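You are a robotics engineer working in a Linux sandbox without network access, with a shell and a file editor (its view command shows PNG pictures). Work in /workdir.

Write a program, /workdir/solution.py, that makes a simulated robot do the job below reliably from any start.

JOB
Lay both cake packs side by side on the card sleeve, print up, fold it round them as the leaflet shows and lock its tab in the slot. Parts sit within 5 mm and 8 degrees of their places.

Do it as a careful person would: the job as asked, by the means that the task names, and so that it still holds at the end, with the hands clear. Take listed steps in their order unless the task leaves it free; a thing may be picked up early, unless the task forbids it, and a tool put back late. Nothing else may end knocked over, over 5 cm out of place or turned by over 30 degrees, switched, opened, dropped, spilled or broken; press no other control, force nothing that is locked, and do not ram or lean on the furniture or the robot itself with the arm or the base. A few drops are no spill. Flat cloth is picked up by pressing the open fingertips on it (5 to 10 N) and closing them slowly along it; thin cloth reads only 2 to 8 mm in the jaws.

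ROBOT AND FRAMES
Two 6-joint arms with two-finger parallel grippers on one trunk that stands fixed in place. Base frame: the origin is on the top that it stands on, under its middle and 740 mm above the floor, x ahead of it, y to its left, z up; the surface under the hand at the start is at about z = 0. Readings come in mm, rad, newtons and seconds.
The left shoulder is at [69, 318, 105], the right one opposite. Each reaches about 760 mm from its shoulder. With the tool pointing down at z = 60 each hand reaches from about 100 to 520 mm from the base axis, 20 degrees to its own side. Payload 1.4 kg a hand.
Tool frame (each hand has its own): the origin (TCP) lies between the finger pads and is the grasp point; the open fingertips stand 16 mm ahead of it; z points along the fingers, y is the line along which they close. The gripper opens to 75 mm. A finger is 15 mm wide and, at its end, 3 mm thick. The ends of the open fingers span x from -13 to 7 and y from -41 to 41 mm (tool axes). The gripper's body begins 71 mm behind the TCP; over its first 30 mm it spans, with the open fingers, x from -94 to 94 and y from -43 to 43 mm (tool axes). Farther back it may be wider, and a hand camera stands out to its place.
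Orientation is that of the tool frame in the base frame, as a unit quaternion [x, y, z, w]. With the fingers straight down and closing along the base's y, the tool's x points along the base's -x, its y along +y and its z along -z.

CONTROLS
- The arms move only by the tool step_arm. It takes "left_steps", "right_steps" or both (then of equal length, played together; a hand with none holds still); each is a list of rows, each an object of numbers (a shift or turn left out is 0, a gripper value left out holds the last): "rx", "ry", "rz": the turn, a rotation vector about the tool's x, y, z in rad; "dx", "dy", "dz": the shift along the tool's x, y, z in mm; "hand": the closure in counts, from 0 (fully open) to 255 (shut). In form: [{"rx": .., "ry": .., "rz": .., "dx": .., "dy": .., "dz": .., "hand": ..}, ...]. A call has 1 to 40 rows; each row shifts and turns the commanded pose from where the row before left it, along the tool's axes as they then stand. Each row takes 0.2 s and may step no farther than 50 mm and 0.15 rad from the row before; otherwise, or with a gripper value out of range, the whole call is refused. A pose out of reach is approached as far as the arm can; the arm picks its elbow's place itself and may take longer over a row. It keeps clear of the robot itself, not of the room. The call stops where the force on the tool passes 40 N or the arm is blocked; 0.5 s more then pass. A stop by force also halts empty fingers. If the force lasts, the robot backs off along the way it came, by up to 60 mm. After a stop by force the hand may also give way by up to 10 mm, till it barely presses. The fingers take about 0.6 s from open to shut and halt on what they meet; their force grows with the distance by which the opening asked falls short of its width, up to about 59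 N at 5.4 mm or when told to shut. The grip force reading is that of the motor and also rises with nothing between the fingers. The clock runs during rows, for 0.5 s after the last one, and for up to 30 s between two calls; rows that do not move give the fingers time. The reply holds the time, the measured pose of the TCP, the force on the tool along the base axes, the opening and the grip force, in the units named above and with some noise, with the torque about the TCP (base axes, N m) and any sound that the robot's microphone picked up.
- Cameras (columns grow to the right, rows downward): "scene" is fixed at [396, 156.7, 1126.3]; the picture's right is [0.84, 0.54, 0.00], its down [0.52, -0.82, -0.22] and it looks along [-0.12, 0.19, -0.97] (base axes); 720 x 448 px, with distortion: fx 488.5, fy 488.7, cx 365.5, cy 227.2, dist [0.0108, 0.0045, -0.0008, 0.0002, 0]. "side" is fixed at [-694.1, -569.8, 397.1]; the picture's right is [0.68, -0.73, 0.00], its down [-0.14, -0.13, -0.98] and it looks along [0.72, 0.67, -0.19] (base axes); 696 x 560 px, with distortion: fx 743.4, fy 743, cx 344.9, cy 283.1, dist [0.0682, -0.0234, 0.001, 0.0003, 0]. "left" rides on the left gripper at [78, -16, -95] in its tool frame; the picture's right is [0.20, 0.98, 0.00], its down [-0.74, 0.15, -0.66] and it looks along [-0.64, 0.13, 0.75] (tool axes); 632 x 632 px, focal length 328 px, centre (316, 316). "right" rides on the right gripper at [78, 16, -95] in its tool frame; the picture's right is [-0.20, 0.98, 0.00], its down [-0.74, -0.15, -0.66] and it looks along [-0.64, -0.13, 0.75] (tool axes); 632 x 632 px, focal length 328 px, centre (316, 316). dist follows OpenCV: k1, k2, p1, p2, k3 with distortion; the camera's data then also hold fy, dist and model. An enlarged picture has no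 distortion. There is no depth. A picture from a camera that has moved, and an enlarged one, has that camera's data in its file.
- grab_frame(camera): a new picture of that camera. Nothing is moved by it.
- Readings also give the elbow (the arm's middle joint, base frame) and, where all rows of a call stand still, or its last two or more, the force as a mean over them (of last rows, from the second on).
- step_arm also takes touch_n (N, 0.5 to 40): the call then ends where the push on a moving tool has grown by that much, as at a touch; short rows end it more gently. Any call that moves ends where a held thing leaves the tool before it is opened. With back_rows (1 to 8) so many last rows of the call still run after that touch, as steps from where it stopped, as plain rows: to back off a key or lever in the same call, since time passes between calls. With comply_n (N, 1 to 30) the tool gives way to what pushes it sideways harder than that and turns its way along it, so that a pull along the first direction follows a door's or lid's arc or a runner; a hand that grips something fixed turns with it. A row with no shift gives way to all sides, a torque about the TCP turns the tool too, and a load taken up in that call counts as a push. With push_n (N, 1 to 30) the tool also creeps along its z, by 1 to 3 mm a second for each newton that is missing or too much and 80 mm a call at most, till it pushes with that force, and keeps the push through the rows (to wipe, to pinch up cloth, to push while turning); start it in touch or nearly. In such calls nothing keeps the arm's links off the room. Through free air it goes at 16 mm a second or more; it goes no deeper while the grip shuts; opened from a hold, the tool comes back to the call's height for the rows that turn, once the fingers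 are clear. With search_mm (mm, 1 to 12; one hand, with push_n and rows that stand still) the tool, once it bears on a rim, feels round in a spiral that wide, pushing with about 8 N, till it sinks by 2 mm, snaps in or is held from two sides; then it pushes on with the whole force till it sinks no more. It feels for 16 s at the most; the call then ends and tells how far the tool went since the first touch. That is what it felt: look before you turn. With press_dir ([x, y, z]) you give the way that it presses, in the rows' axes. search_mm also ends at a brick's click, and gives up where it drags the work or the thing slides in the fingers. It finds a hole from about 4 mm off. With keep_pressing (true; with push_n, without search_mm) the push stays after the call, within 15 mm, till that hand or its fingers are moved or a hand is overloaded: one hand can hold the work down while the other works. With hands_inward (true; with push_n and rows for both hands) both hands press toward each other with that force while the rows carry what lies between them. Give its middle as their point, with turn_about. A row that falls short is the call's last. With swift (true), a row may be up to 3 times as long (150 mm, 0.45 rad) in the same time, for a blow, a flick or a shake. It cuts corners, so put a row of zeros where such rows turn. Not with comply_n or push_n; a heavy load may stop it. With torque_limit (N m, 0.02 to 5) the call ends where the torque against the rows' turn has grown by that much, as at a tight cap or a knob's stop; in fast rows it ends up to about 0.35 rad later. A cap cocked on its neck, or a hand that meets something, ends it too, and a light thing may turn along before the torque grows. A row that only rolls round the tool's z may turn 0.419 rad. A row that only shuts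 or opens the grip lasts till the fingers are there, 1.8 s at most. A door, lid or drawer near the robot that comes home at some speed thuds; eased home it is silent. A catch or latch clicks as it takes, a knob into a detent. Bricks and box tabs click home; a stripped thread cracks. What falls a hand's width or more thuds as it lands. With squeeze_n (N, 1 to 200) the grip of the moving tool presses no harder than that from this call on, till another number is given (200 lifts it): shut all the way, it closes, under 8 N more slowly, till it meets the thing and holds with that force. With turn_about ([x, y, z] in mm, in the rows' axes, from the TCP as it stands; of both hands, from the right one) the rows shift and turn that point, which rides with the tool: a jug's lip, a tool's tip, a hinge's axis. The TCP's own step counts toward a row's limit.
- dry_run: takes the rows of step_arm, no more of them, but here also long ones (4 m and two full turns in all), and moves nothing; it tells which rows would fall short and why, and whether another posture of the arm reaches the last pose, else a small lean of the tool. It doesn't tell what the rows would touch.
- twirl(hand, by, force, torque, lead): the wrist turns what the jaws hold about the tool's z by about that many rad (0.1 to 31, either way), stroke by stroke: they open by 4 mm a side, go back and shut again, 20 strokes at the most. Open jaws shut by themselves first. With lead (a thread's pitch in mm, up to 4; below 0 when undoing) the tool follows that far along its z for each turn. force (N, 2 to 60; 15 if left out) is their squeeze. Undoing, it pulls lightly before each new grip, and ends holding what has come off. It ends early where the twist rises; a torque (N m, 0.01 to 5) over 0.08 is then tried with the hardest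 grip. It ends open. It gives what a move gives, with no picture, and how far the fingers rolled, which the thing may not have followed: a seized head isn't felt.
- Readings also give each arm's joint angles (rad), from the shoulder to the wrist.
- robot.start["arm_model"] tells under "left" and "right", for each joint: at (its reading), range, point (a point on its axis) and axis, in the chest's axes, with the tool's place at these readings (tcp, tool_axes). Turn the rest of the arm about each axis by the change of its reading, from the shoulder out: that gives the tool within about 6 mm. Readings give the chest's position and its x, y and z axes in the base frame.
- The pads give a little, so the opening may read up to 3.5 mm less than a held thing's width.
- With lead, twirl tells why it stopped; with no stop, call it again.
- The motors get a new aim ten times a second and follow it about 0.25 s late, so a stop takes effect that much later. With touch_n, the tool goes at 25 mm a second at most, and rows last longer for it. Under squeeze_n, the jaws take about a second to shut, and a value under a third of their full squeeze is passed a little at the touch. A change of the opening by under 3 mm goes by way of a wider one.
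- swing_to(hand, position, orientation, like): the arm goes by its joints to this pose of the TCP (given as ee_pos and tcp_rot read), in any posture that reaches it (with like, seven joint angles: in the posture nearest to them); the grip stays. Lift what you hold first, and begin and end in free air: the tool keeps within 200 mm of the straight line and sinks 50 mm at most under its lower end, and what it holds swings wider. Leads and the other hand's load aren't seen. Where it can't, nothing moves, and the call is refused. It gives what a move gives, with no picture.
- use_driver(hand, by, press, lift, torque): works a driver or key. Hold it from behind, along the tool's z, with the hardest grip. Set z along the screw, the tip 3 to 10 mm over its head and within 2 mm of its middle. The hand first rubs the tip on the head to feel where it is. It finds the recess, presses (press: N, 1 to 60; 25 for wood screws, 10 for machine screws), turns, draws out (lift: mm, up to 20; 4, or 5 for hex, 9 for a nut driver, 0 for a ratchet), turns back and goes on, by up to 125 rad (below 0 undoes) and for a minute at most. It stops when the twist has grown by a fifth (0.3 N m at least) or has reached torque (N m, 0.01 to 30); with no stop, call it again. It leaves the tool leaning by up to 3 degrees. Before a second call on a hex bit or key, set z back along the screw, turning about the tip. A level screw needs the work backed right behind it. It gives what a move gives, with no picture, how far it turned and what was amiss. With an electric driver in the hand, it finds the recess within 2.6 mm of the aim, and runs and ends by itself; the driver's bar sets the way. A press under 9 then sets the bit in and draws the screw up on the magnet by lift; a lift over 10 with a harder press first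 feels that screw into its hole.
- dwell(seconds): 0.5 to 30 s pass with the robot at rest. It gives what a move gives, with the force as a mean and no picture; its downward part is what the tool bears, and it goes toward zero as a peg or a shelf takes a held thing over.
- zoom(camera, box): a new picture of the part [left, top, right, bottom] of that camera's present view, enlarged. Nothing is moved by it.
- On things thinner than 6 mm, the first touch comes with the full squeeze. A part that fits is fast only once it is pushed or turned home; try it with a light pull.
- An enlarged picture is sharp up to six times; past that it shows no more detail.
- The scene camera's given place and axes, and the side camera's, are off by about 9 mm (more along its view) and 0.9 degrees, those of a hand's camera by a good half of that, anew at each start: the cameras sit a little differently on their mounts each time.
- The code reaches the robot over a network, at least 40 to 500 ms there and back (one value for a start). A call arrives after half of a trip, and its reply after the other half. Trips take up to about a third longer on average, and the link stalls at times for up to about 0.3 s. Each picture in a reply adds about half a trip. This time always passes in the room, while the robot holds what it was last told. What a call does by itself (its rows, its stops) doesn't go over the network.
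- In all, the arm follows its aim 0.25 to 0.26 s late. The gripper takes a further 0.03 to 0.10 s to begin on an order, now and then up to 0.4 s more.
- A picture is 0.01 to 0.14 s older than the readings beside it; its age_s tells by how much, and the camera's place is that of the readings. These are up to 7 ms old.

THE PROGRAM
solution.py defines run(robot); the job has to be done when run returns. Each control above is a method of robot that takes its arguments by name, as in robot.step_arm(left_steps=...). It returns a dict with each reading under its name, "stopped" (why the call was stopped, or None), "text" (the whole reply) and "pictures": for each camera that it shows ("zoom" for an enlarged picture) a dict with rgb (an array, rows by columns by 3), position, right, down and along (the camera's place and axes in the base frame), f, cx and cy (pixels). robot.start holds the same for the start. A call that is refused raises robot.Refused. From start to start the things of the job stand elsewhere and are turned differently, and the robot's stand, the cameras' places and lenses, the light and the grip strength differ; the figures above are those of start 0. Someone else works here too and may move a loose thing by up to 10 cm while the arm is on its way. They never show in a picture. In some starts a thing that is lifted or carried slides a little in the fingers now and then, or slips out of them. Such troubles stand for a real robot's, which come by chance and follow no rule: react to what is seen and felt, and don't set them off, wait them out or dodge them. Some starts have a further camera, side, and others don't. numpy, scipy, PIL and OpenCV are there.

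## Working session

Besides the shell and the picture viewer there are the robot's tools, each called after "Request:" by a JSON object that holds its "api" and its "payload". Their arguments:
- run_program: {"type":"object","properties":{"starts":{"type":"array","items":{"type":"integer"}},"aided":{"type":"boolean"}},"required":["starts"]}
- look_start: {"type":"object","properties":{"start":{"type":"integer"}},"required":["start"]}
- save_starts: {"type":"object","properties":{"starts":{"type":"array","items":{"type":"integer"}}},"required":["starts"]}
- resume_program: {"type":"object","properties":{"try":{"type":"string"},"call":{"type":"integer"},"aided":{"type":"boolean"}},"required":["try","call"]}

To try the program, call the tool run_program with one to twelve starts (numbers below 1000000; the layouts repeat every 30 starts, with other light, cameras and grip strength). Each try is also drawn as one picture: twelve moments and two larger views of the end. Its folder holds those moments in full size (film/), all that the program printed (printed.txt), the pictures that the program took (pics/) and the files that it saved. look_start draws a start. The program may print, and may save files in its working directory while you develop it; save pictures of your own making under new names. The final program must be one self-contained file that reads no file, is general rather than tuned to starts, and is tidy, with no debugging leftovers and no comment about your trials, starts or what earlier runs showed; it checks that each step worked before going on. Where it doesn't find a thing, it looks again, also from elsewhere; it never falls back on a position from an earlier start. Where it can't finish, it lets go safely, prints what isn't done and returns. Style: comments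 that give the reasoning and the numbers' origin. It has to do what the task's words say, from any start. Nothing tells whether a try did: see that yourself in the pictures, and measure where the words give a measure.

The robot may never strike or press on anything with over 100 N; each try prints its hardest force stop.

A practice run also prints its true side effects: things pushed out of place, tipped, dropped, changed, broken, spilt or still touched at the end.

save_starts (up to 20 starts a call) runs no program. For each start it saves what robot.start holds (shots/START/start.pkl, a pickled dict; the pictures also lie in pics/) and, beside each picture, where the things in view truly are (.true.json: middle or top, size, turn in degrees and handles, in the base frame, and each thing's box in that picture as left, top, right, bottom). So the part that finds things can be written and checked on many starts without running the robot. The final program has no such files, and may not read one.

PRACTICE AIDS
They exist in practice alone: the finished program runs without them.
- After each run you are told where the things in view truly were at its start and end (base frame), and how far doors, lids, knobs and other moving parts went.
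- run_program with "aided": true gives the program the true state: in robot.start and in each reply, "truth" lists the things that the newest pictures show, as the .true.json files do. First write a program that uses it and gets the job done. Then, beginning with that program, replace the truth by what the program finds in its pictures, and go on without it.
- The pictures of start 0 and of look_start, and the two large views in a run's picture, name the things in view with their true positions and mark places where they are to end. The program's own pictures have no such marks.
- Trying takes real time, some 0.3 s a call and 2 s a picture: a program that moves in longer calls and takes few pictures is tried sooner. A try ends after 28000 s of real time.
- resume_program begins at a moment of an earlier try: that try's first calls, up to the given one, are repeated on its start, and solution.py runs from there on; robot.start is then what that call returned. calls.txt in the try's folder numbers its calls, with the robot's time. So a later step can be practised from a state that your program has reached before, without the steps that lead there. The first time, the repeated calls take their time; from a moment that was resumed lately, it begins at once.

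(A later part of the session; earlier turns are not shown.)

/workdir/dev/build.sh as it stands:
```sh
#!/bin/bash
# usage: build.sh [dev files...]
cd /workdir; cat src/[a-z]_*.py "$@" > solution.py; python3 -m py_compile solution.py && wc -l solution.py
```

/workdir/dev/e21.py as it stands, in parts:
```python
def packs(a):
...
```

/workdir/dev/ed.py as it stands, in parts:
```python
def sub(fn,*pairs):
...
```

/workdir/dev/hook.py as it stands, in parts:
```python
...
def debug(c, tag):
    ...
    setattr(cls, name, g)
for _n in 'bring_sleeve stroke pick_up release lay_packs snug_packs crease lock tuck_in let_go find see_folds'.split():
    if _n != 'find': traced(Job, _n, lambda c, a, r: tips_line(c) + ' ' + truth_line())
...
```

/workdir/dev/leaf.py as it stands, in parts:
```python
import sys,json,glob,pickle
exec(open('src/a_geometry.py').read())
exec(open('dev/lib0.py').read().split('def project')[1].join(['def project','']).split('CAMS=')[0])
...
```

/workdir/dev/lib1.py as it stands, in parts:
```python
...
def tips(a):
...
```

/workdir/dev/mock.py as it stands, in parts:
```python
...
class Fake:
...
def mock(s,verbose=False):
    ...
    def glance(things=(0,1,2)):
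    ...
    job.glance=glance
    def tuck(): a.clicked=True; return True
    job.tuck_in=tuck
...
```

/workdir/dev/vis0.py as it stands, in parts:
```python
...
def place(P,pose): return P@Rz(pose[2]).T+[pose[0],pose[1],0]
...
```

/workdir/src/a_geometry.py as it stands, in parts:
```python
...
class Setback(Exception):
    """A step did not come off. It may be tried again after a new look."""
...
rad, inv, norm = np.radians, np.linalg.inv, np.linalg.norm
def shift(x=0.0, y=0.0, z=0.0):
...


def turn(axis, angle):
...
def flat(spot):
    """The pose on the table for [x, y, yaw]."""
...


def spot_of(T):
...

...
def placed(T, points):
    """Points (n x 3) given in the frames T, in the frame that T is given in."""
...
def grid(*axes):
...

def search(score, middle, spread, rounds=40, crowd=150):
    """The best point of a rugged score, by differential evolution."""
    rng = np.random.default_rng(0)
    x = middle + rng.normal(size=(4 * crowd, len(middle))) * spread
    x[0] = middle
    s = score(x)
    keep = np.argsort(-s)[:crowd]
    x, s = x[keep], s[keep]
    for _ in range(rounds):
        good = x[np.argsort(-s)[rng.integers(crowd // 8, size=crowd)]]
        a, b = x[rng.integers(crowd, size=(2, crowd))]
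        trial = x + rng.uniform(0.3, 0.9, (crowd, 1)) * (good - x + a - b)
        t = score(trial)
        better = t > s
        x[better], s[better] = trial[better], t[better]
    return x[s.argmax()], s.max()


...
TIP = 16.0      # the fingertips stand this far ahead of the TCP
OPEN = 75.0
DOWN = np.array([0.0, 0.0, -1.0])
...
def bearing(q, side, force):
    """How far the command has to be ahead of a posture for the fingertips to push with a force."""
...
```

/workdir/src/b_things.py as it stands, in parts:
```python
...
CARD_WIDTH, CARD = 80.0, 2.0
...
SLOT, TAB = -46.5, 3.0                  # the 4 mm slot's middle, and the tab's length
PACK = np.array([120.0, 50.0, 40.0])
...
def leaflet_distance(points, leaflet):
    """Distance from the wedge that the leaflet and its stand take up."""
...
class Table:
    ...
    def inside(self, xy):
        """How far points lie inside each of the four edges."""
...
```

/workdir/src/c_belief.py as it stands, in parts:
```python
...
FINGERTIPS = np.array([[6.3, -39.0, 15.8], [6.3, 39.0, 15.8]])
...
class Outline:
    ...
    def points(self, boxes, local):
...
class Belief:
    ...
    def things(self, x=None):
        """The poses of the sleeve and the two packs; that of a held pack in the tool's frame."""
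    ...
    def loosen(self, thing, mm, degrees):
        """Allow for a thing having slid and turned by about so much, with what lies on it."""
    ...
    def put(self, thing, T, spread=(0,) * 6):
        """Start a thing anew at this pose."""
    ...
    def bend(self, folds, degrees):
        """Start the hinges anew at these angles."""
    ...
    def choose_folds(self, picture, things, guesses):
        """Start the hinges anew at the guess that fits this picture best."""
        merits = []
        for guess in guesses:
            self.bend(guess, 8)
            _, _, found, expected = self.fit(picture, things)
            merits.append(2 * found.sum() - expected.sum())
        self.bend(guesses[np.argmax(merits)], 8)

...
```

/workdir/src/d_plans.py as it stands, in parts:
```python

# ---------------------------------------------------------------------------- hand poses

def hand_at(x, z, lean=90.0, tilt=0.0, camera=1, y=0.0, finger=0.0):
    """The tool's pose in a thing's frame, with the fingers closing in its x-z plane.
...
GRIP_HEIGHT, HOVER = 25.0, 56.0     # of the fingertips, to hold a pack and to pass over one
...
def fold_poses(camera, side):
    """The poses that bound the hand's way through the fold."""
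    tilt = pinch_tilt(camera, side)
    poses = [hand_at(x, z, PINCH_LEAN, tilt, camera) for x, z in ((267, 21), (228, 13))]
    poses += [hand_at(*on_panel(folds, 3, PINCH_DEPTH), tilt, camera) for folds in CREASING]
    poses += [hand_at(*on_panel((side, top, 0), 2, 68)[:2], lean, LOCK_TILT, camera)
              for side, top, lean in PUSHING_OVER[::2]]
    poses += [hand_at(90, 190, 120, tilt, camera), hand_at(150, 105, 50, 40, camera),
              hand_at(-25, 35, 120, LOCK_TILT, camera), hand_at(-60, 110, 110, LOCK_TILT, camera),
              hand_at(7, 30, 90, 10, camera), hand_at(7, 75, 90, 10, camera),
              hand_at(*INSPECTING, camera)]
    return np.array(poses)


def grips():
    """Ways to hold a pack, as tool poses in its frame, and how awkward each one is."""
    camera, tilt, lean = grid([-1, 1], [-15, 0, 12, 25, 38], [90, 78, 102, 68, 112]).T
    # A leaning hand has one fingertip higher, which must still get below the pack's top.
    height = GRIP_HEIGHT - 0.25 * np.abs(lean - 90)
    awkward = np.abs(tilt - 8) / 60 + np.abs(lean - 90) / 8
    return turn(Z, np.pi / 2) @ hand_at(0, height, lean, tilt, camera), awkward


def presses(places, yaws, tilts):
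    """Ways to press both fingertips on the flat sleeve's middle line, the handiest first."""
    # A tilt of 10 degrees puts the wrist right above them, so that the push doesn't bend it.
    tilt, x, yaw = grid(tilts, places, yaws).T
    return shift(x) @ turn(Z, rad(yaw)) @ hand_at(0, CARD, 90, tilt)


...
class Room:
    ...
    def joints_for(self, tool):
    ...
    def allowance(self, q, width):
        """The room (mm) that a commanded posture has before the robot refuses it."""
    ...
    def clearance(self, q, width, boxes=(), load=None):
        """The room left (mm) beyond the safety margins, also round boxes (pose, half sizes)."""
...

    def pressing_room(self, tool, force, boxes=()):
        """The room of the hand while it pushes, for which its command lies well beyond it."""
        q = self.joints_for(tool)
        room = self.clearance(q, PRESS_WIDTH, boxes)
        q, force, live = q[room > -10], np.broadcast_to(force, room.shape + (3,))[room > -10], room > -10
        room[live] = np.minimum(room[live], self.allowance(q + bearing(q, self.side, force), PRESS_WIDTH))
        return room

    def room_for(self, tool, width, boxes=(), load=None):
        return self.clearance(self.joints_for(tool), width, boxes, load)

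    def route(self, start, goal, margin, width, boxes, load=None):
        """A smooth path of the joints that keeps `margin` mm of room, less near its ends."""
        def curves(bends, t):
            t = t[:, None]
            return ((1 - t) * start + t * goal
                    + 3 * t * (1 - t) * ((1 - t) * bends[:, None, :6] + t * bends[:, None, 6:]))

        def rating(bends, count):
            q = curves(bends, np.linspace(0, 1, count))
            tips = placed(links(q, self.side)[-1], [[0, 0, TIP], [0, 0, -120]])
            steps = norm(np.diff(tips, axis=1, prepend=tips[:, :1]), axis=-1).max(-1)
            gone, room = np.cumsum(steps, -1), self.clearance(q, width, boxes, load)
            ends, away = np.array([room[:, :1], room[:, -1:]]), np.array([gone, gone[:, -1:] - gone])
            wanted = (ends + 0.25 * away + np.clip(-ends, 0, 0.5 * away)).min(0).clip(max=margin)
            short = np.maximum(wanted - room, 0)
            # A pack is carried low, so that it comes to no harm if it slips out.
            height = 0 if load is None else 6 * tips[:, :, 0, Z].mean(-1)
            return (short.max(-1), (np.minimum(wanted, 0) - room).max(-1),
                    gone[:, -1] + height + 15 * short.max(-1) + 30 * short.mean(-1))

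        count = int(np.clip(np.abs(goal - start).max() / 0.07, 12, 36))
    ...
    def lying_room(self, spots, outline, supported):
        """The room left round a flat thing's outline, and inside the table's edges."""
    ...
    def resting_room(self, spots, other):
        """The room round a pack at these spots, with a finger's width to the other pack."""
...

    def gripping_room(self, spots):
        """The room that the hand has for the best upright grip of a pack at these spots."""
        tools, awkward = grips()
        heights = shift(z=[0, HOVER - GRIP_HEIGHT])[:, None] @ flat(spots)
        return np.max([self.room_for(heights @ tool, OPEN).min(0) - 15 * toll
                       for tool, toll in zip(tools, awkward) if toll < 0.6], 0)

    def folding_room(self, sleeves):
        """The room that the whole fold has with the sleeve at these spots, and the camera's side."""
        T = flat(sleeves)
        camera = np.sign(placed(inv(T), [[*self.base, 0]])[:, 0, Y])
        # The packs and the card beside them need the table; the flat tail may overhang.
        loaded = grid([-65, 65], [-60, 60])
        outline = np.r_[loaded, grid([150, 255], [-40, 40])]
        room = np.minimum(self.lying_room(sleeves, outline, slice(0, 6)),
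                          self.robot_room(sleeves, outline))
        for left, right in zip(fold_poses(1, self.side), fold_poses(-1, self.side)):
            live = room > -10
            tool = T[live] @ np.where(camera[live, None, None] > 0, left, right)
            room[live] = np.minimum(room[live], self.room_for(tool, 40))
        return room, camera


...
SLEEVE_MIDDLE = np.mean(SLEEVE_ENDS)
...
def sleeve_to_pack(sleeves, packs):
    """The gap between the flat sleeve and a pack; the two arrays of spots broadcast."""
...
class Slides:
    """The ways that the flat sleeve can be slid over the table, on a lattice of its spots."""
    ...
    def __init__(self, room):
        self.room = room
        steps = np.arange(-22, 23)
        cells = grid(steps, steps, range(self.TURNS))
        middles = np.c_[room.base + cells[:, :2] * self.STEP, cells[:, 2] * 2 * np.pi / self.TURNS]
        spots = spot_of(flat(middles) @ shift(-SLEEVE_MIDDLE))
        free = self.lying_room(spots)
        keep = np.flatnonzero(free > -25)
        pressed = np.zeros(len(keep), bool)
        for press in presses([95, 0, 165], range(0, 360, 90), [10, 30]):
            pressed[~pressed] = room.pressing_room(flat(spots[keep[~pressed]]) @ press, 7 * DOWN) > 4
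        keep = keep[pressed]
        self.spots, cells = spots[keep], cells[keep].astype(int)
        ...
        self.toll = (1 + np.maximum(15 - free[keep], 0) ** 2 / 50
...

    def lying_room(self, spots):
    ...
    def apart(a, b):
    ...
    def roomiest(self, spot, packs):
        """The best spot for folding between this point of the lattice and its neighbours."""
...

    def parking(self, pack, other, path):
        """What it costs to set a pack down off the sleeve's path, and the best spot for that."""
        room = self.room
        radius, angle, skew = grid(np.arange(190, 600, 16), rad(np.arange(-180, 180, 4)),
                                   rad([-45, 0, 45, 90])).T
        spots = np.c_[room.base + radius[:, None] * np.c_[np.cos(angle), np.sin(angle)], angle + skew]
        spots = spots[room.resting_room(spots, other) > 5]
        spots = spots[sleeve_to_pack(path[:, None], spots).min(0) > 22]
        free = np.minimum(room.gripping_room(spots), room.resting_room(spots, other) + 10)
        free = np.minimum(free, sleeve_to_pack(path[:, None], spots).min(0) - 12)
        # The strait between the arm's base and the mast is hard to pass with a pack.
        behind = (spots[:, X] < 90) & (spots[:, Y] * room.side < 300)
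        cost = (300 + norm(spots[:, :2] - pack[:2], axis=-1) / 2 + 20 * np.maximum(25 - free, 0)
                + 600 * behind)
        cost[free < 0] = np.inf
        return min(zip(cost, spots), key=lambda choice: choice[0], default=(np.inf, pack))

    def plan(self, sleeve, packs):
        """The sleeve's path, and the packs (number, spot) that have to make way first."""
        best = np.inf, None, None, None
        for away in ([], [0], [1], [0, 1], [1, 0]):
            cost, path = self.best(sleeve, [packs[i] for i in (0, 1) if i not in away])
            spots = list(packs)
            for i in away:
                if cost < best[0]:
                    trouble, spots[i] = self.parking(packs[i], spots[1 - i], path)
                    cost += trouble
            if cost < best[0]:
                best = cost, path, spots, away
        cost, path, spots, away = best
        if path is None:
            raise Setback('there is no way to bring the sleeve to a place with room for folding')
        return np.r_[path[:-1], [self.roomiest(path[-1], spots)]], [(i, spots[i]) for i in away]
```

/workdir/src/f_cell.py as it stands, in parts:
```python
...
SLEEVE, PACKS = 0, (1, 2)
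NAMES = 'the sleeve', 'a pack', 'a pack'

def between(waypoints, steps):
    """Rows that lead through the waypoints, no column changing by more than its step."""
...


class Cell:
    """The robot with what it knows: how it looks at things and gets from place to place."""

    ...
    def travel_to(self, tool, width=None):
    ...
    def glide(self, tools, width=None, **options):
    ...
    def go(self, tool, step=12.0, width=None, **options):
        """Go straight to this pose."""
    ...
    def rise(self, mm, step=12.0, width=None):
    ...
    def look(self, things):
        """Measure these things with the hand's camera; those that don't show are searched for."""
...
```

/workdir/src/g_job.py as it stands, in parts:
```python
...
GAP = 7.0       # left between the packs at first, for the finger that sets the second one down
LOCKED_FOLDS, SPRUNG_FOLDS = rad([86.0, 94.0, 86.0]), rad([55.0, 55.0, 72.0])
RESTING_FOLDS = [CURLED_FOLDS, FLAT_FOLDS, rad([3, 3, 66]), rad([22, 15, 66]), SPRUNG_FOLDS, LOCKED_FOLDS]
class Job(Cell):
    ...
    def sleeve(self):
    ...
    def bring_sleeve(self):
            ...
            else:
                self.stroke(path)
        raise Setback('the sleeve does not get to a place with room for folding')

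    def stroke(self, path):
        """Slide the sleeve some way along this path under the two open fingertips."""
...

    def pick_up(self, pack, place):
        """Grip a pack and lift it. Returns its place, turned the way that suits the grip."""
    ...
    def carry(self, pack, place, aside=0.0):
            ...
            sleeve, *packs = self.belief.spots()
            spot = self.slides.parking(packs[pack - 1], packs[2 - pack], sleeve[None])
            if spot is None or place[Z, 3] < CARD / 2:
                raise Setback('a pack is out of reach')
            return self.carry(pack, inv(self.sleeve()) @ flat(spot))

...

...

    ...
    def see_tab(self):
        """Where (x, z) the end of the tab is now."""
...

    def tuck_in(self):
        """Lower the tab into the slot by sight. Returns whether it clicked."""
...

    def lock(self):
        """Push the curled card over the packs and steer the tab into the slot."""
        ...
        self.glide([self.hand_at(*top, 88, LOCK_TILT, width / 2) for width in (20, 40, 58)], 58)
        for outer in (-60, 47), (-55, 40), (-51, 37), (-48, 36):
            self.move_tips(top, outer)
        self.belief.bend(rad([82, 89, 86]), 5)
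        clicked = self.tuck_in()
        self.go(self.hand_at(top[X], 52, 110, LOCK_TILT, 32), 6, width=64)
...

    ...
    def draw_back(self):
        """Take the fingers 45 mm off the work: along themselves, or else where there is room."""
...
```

View /workdir/view/m.png

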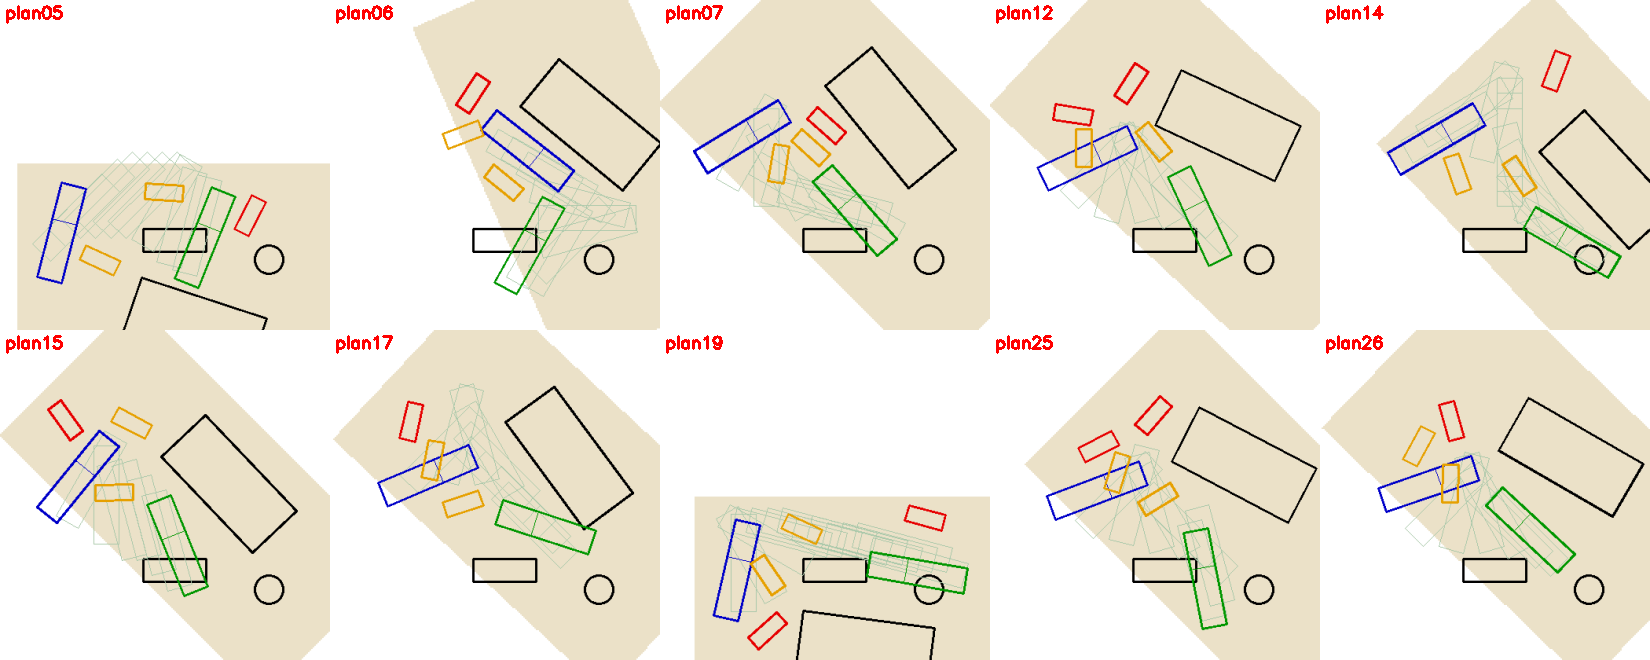

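```bash
cd /workdir; cat > /tmp/e3.py <<'EOF'
exec(open('/workdir/dev/ed.py').read())
sub('src/d_plans.py',
(("def presses(places", "# ------------------------------------------------------------------------"),
'''def presses(places, yaws, tilts, height=CARD):
    """Ways to press both fingertips on a thing's middle line, the handiest first."""
    # A tilt of 10 degrees puts the wrist right above them, so that the push doesn't bend it.
    tilt, x, yaw = grid(tilts, places, yaws).T
    return shift(x) @ turn(Z, rad(yaw)) @ hand_at(0, height, 90, tilt)


# For each kind of thing: the presses, an opening with which both fingertips stay on it at any
# yaw, and the pushes (N) to choose from. A harder one holds better; a lighter one needs less room.
SLEEVE_PRESSES = presses([95, 60, 130, 30, 165, 0], range(0, 360, 30), [10, 24, -6, 38]), 62.0, (12, 7)
PACK_PRESSES = presses([0, -35, 35], range(0, 360, 30), [10, 24, -6, 38], PACK[Z]), 20.0, (5,)


'''),
(("    def pressing_room(", "    def room_for("), '''    def pressing_room(self, tool, width, force, boxes=()):
        """The room of the hand while it pushes, for which its command lies well beyond it."""
        q = self.joints_for(tool)
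        room = self.clearance(q, width, boxes)
        live = room > -10
        q, force = q[live], np.broadcast_to(force, room.shape + (3,))[live]
        room[live] = np.minimum(room[live], self.allowance(q + bearing(q, self.side, force), width))
        return room

'''),
('''            # A pack is carried low, so that it comes to no harm if it slips out.
            height = 0 if load is None else 6 * tips[:, :, 0, Z].mean(-1)
            return (short.max(-1), (np.minimum(wanted, 0) - room).max(-1),
                    gone[:, -1] + height + 15 * short.max(-1) + 30 * short.mean(-1))
''','''            peril = 0 if load is None else self.peril(tips[:, :, 0]).mean(-1)
            return (short.max(-1), (np.minimum(wanted, 0) - room).max(-1),
                    gone[:, -1] + 6 * peril + 15 * short.max(-1) + 30 * short.mean(-1))
'''),
("    def route(self, start,", '''    def peril(self, points):
        """What a slip would risk: a pack is carried low, and where it can be picked up again."""
        safe = np.min([self.table.inside(points).min(-1) - 60,
                       leaflet_distance(points, self.leaflet) - 100,
                       norm(points[..., :2] - self.base, axis=-1) - 200], 0)
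        return points[..., Z] + 2 * np.maximum(-safe, 0)

    def route(self, start,'''),
(("    def gripping_room(", "    def folding_room("), '''    def gripping_room(self, packs, tools):
        """The room of the open hand with each of these grips, at the packs and above them."""
        tools = packs[..., None, :, :] @ tools
        return np.minimum(self.room_for(tools, OPEN),
                          self.room_for(shift(z=HOVER - GRIP_HEIGHT) @ tools, OPEN))

    def upright_room(self, spots):
        """The room for the best grip that doesn't lean, of packs at these spots."""
        upright = AWKWARD < 0.6
        return (self.gripping_room(flat(spots), GRIPS[upright]) - 15 * AWKWARD[upright]).max(-1)

'''),
('''    return turn(Z, np.pi / 2) @ hand_at(0, height, lean, tilt, camera), awkward

''','''    return turn(Z, np.pi / 2) @ hand_at(0, height, lean, tilt, camera), awkward


GRIPS, AWKWARD = grips()

'''),
("room.pressing_room(flat(spots[keep[~pressed]]) @ press, 7 * DOWN) > 4",
 "room.pressing_room(flat(spots[keep[~pressed]]) @ press, 62, 7 * DOWN) > 4"),
(("    def parking(self, pack, other, path):", None),
'''    def parking(self, pack, other, path):
        """The cost (mm of sliding) and the spot for setting a pack down off the sleeve's path."""
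        room = self.room
        radius, angle, skew = grid(np.arange(200, 600, 20), rad(np.arange(-180, 180, 4)),
                                   rad([-45, 0, 45, 90])).T
        spots = np.c_[room.base + radius[:, None] * np.c_[np.cos(angle), np.sin(angle)], angle + skew]
        spots = spots[room.resting_room(spots, other) > 5]
        spots = spots[sleeve_to_pack(path[:, None], spots).min(0) > 22]
        free = np.min([room.upright_room(spots), room.resting_room(spots, other) + 10,
                       sleeve_to_pack(path[:, None], spots).min(0) - 12], 0)
        # The strait between the arm's base and the mast is hard to pass with a pack.
        behind = (spots[:, X] < 90) & (spots[:, Y] * room.side < 300)
        cost = (norm(spots[:, :2] - pack[:2], axis=-1) / 2 + 20 * np.maximum(25 - free, 0) + 600 * behind
                + 2 * np.maximum(norm(spots[:, :2] - room.base, axis=-1) - 460, 0))
        best = [i for i in np.argsort(cost) if free[i] > 0][:120]
        if not best:
            return np.inf, pack
        # Unless one grip serves at both ends, the pack has to be dragged out first.
        ends = flat(spots[best]) @ turn(Z, rad([[0], [180]]))
        both = np.minimum(room.gripping_room(flat(pack), GRIPS), room.gripping_room(ends, GRIPS).max(0))
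        cost = cost[best] + 30 * (10 - (both - 3 * AWKWARD).max(-1)).clip(0, 20)
        return cost.min(), spots[best[cost.argmin()]]

    def plan(self, sleeve, packs):
        """The sleeve's path, and the packs (number, spot) that have to make way first."""
        best = np.inf, None, None, None
        for away in ([], [0], [1], [0, 1], [1, 0]):
            cost, path = self.best(sleeve, [packs[i] for i in (0, 1) if i not in away])
            # Even at best, setting a pack aside is as much trouble as 350 mm of sliding.
            cost, spots = cost + 350 * len(away), list(packs)
            for i in away:
                if cost < best[0]:
                    trouble, spots[i] = self.parking(packs[i], spots[1 - i], path)
                    cost += trouble
            if cost < best[0]:
                best = cost, path, spots, away
        cost, path, spots, away = best
        if path is None:
            raise Setback('there is no way to bring the sleeve to a place with room for folding')
        return np.r_[path[:-1], [self.roomiest(path[-1], spots)]], [(i, spots[i]) for i in away]

    def stroke(self, path, packs):
        """The spots through which the fingers lead the sleeve along the first part of a path."""
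        middles = spot_of(flat(path) @ shift(SLEEVE_MIDDLE))
        middles[:, 2] = np.unwrap(middles[:, 2])
        middles = np.r_[middles[:1], between(middles, [5, 5, 0.035])]
        for _ in range(25):
            middles[1:-1] = (middles[:-2] + middles[1:-1] + middles[2:]) / 3
        # The card slips under the fingers, so it is looked at again after 16 cm or 35 degrees.
        steps = np.diff(middles, axis=0, prepend=middles[:1])
        gone, turned = np.cumsum(norm(steps[:, :2], axis=-1)), np.cumsum(np.abs(steps[:, 2]))
        last = np.flatnonzero((np.hypot(gone, 155 * turned) < 160) & (turned < 0.62))[-1]
        middles = middles[None, :last + 1]
        # Pressed down, it turns only while it slides, by some 2.5 mm for each degree. Where the
        # path gives less, it is led round a small loop meanwhile, to the side that has room.
        if gone[last] < 140 * turned[last]:
            rows = np.linspace(0, last, 20)
            middles = np.stack([np.interp(rows, range(last + 1), column) for column in middles[0].T], -1)
            angle = rad(np.arange(0, 360, 45)[:, None] + np.linspace(0, 360, len(rows)))
            loops = (9 + 16 * turned[last]) * np.stack([np.cos(angle), np.sin(angle), 0 * angle], -1)
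            middles = middles + loops - loops[:, :1]
        spots = spot_of(flat(middles) @ shift(-SLEEVE_MIDDLE))
        hand = self.room.room_for(flat(spots)[..., None, :, :] @ SLEEVE_PRESSES[0][:36], OPEN).max(-1)
        free = np.min([self.lying_room(spots), hand - 25,
                       *(sleeve_to_pack(spots, pack) - 5 for pack in packs)], 0)
        return spots[np.minimum(free, 20).sum(-1).argmax()]
'''),
)
s=open('/workdir/src/f_cell.py').read()
i=s.index('def between('); j=s.index('class Cell:')
blk=s[i:j]; open('/workdir/src/f_cell.py','w').write(s[:i]+s[j:])
sub('src/a_geometry.py',("def search(score", blk+"def search(score"))
sub('src/g_job.py',
("                self.stroke(path)\n","                self.slide(SLEEVE, self.slides.stroke(path, packs), *SLEEVE_PRESSES)\n"),
(("    def stroke(self, path):","    def pick_up("),'''    def slide(self, thing, spots, presses, width, newtons):
        """Slide a thing through these spots under the two fingertips, as far as they have room."""
        moves = inv(flat(spots[0])) @ flat(spots)
        tools = flat(spots)[:, None] @ presses
        # The friction on the table, about 0.4 of the push, would tip the soft wrist.
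        ways = np.gradient(placed(tools, FINGERTIPS), axis=0)
        pushes = DOWN + 0.4 * (ways / (norm(ways, axis=-1, keepdims=True) + 0.01)).mean(-2)
        boxes = self.boxes(set(PACKS) - {thing})
        room = np.stack([self.room.pressing_room(tools, width, n * pushes, boxes) for n in newtons], 1)
        room[0] = np.minimum(room[0], [self.room.pressing_room(tools[0], width, n * DOWN) for n in newtons])
        room[0] = np.minimum(room[0], self.room.room_for(shift(z=30) @ tools[0], width))
        room = np.minimum.accumulate(room)
        merit = ((np.minimum(room, 15) + 15 * (room > -3)).clip(0).sum(0)
                 * np.linspace(1, 0.7, len(presses)) * np.power(newtons, 0.4)[:, None])
        hard, way = np.unravel_index(merit.argmax(), merit.shape)
        press, done = presses[way], room[:, hard, way] > -3
        if done.sum() < 2:
            raise Setback(f'the fingers cannot get at {NAMES[thing]}')
        self.travel_to(shift(z=30) @ flat(spots[0]) @ press, width)
        self.glance()
        if thing in self.doubted:
            raise Setback(f'{NAMES[thing]} is not where it was')
        if Slides.apart(spots[0], self.belief.spots()[thing]) > 12:
            return
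        start = self.belief.things()[thing]
        pressed = self.press(start @ press, newtons[hard])
        try:
            self.glide(start @ moves[done] @ inv(start) @ pressed, force=newtons[hard] * pushes[done, way])
        finally:
            slid = spot_of(inv(start) @ self.tool() @ inv(pressed) @ start)
            self.belief.put(thing, start @ flat(slid))
            self.belief.loosen(thing, 5 + 0.1 * norm(slid[:2]) + 20 * abs(slid[2]), 3 + 15 * abs(slid[2]))
        self.debug(('stroke', spot_of(moves[done][-1]), slid, newtons[hard], way))
        self.draw_back()
        self.look([thing])

    # ---- laying the packs

    def drag_out(self, pack):
        """Drag a pack that no grip fits to where the hand has room."""
        spot, other = self.belief.spots()[[pack, 3 - pack]]
        angle, length = rad(np.arange(0, 360, 15)), np.arange(0, 125, 5)[:, None]
        spots = spot + length[..., None] * np.c_[np.cos(angle), np.sin(angle), 0 * angle]
        free = self.room.resting_room(spots, other)
        merit = np.minimum(self.room.upright_room(spots), 30) + np.minimum(free, 15) - length / 20
        merit[~np.logical_and.accumulate(free > np.minimum(free[0], 0) - 3) | (length < 20)] = -np.inf
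        last, way = np.unravel_index(merit.argmax(), merit.shape)
        if not last:
            raise Setback('a pack is out of reach')
        self.slide(pack, spots[:last + 1, way], *PACK_PRESSES)

    def choose_grip(self, pack, place):
        """A grip and opening that fit where the pack is and is to go, and the place for it."""
        T, places = self.belief.things()[pack], place @ turn(Z, np.array([0, np.pi]))
        q = self.room.joints_for(T @ GRIPS)
        there = self.room.joints_for((self.sleeve() @ places)[:, None] @ GRIPS)
        room = np.minimum(self.room.gripping_room(T, GRIPS),
                          self.room.gripping_room(self.sleeve() @ places, GRIPS))
        merit = np.minimum(room, 30) - 20 * AWKWARD - 2 * np.nan_to_num(norm(there - q, axis=-1))
        # A leaning grip tips the pack a little: good enough to park it, not to lay it in place.
        merit[(room < -4) | (place[Z, 3] > CARD / 2) & (AWKWARD > 1)] = -np.inf
        widths = np.array([OPEN, 64, 56])
        beside = np.array([self.room.clearance(q, width, self.boxes(set(PACKS) - {pack}))
                           for width in widths])
        merit = merit + (2 * np.minimum(beside, 0) + widths[:, None] / 4)[:, None]
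        width, way, grip = np.unravel_index(merit.argmax(), merit.shape)
        if not np.isfinite(merit.max()):
            return None
        return GRIPS[grip], widths[width], places[way]

'''),
('''            spot = self.slides.parking(packs[pack - 1], packs[2 - pack], sleeve[None])
            if spot is None or place[Z, 3] < CARD / 2:
                raise Setback('a pack is out of reach')
            return''','''            cost, spot = self.slides.parking(packs[pack - 1], packs[2 - pack], sleeve[None])
            if cost == np.inf or place[Z, 3] < CARD / 2:
                return self.drag_out(pack)
            return'''),
(("    def tuck_in(self):","    def lock(self):"),'''    def nip(self, width, narrower, lift):
        """Close the hand a little and lift it, with its fingertips still STAGGER apart in height."""
        tool = self.belief.tool(self.arm.goal)
        lean = np.arcsin(STAGGER / narrower) - np.arcsin(STAGGER / width)
        pivot = shift(*placed(tool, [[0, 0, TIP]])[0]) @ turn(Z, self.belief.spots()[SLEEVE, 2])
        self.go(shift(z=lift) @ pivot @ turn(Y, -lean) @ inv(pivot) @ tool, 4, narrower)

    def tuck_in(self, width):
        """Lower the tab into the slot by sight. Returns whether it clicked."""
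        # The arm can't make small sideways moves, but the opening can: each mm of closing
        # brings the tab 1.4 mm inward. It sinks 1.5 mm for each mm that the hand does.
        aim, self.arm.clicked = SLOT, False
        for _ in range(16):
            x, z = self.see_tab()
            self.debug(('tab', x, z, aim))
            if self.arm.clicked:
                break
            if z < 7.5 and abs(aim - x) < 0.8:
                hover = self.belief.tool(self.arm.goal)
                self.glide(shift(z=np.array([-0.4, -0.7, -0.7]) * z) @ hover,
                           force=np.outer([0, 0.5, 1], 3 * DOWN))
                if self.arm.clicked:
                    break
                aim -= np.clip(self.see_tab()[0] - SLOT, -1.5, 1.5)
                self.debug(('missed', aim))
                self.go(shift(z=1.5) @ hover, 3)
            elif z < CARD + 0.7:
                self.rise(2.5)
            else:
                narrower = np.clip(width - np.clip((aim - x) / 1.4, -4, 4), 33, 62)
                self.nip(width, narrower, min(5.5 - z, 0) / 1.5)
                width = narrower
        return self.arm.clicked

'''),
("(-51, 37), (-48, 36):","(-51, 36), (-48, top[1] - STAGGER):"),
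("clicked = self.tuck_in()","clicked = self.tuck_in(norm(top - outer))"),
("LOCKED_FOLDS, SPRUNG_FOLDS =","STAGGER = 23.0  # so far below the one on the top, a fingertip has good leverage on the tab wall\nLOCKED_FOLDS, SPRUNG_FOLDS ="),
)
sub('src/c_belief.py',("        self.bend(guesses[np.argmax(merits)], 8)","        merits[0] += 6      # a hinge that doesn't show is taken to be as expected\n        self.bend(guesses[np.argmax(merits)], 8)"))
sub('dev/hook.py',("'bring_sleeve stroke pick_up","'bring_sleeve slide drag_out pick_up"))
EOF
python3 /tmp/e3.py; sed -i 's/def tuck(): a.clicked/def tuck(w): a.clicked/' dev/mock.py; grep -n "PRESS_WIDTH\|grips()" src/*.py; (python3 dev/mock.py 6 7 11 12 14 > /tmp/p1.txt 2>&1 &  python3 dev/mock.py 15 17 19 5 22 > /tmp/p2.txt 2>&1; wait); cat /tmp/p1.txt /tmp/p2.txt
```

```text
src/d_plans.py:56:def grips():
src/d_plans.py:65:GRIPS, AWKWARD = grips()
6 FAIL lock: the hand cannot reach that far park 167/-21 64/-35 97/-35 153/-5 9/-4 lay lay | end [284. 150.] 51.0 room [7.] cam [1.] guard 14 bring_sleeve 55s
7 ok park 144/34 144/-34 77/-34 45/-34 13/-32 lay lay | end [440. 510.] 121.0 room [44.] cam [1.] guard 20 bring_sleeve 65s
11 ok park 113/-35 93/-34 38/-34 30/-34 lay lay | end [439. 500.] 136.0 room [44.] cam [1.] guard 26 bring_sleeve 61s
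12 ok park park 156/18 85/-32 5/-34 13/-31 51/-11 lay lay | end [361. 457.] 115.0 room [14.] cam [1.] guard 21 bring_sleeve 92s
14 ok park 157/-16 141/-27 142/-20 57/-34 141/-21 40/0 lay lay | end [431. 400.] 120.0 room [38.] cam [1.] guard 12 bring_sleeve 74s
15 ok park 151/-7 68/-35 102/-20 lay park lay lay | end [432. 540.] 140.0 room [18.] cam [1.] guard 16 bring_sleeve 74s
17 ok park 145/-27 155/-10 97/-35 46/-34 147/-33 lay lay | end [399. 453.] 113.0 room [45.] cam [1.] guard 30 bring_sleeve 74s
19 ok park park 131/5 123/0 155/0 103/26 14/34 42/28 lay lay | end [ 154. -589.] -167.0 room [43.] cam [1.] guard -3 bring_sleeve 102s
5 ok park 147/3 112/20 149/-1 118/-30 lay lay | end [ 177. -635.] -166.0 room [41.] cam [1.] guard 22 bring_sleeve 68s
22 ok park park 123/-10 32/-27 lay lay | end [353. 384.] 106.0 room [46.] cam [1.] guard 17 bring_sleeve 82s
```

```bash
cd /workdir; (python3 dev/mock.py 6 2>&1 | grep -v "^ *\^" | tail -12 > /tmp/p1.txt &  python3 dev/t_plan.py 22 15 > /tmp/p2.txt; wait); cat /tmp/p1.txt /tmp/p2.txt; cat src/[a-z]_*.py > /tmp/all.py; grep -n "def lock" src/g_job.py
```

```text
Traceback (most recent call last):
  File "/workdir/dev/mock.py", line 46, in mock
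    step[0]=f.__name__; f(job)
                        ~^^^^^
  File "<string>", line 360, in lock
  File "<string>", line 272, in crease
  File "<string>", line 82, in travel_to
Setback: the hand cannot reach that far
6 FAIL lock: the hand cannot reach that far park 167/-21 64/-35 97/-35 153/-5 9/-4 lay lay | end [284. 150.] 51.0 room [7.] cam [1.] guard 14 bring_sleeve 51s
22 room [-14.  46.] len 290 park [('420', '8'), ('440', '32')] 15.2s
15 room [-23.  14.] len 515 park [('560', '4')] 7.0s
256:    def locked(self):
356:    def lock(self):
```

```bash
cd /workdir; sed -i 's/for x, z in ((267, 21), (228, 13))\]/for x, z in ((270, 46), (267, 21), (228, 13))]/' src/d_plans.py; dev/build.sh dev/hook.py
```

```text
2181 solution.py
```

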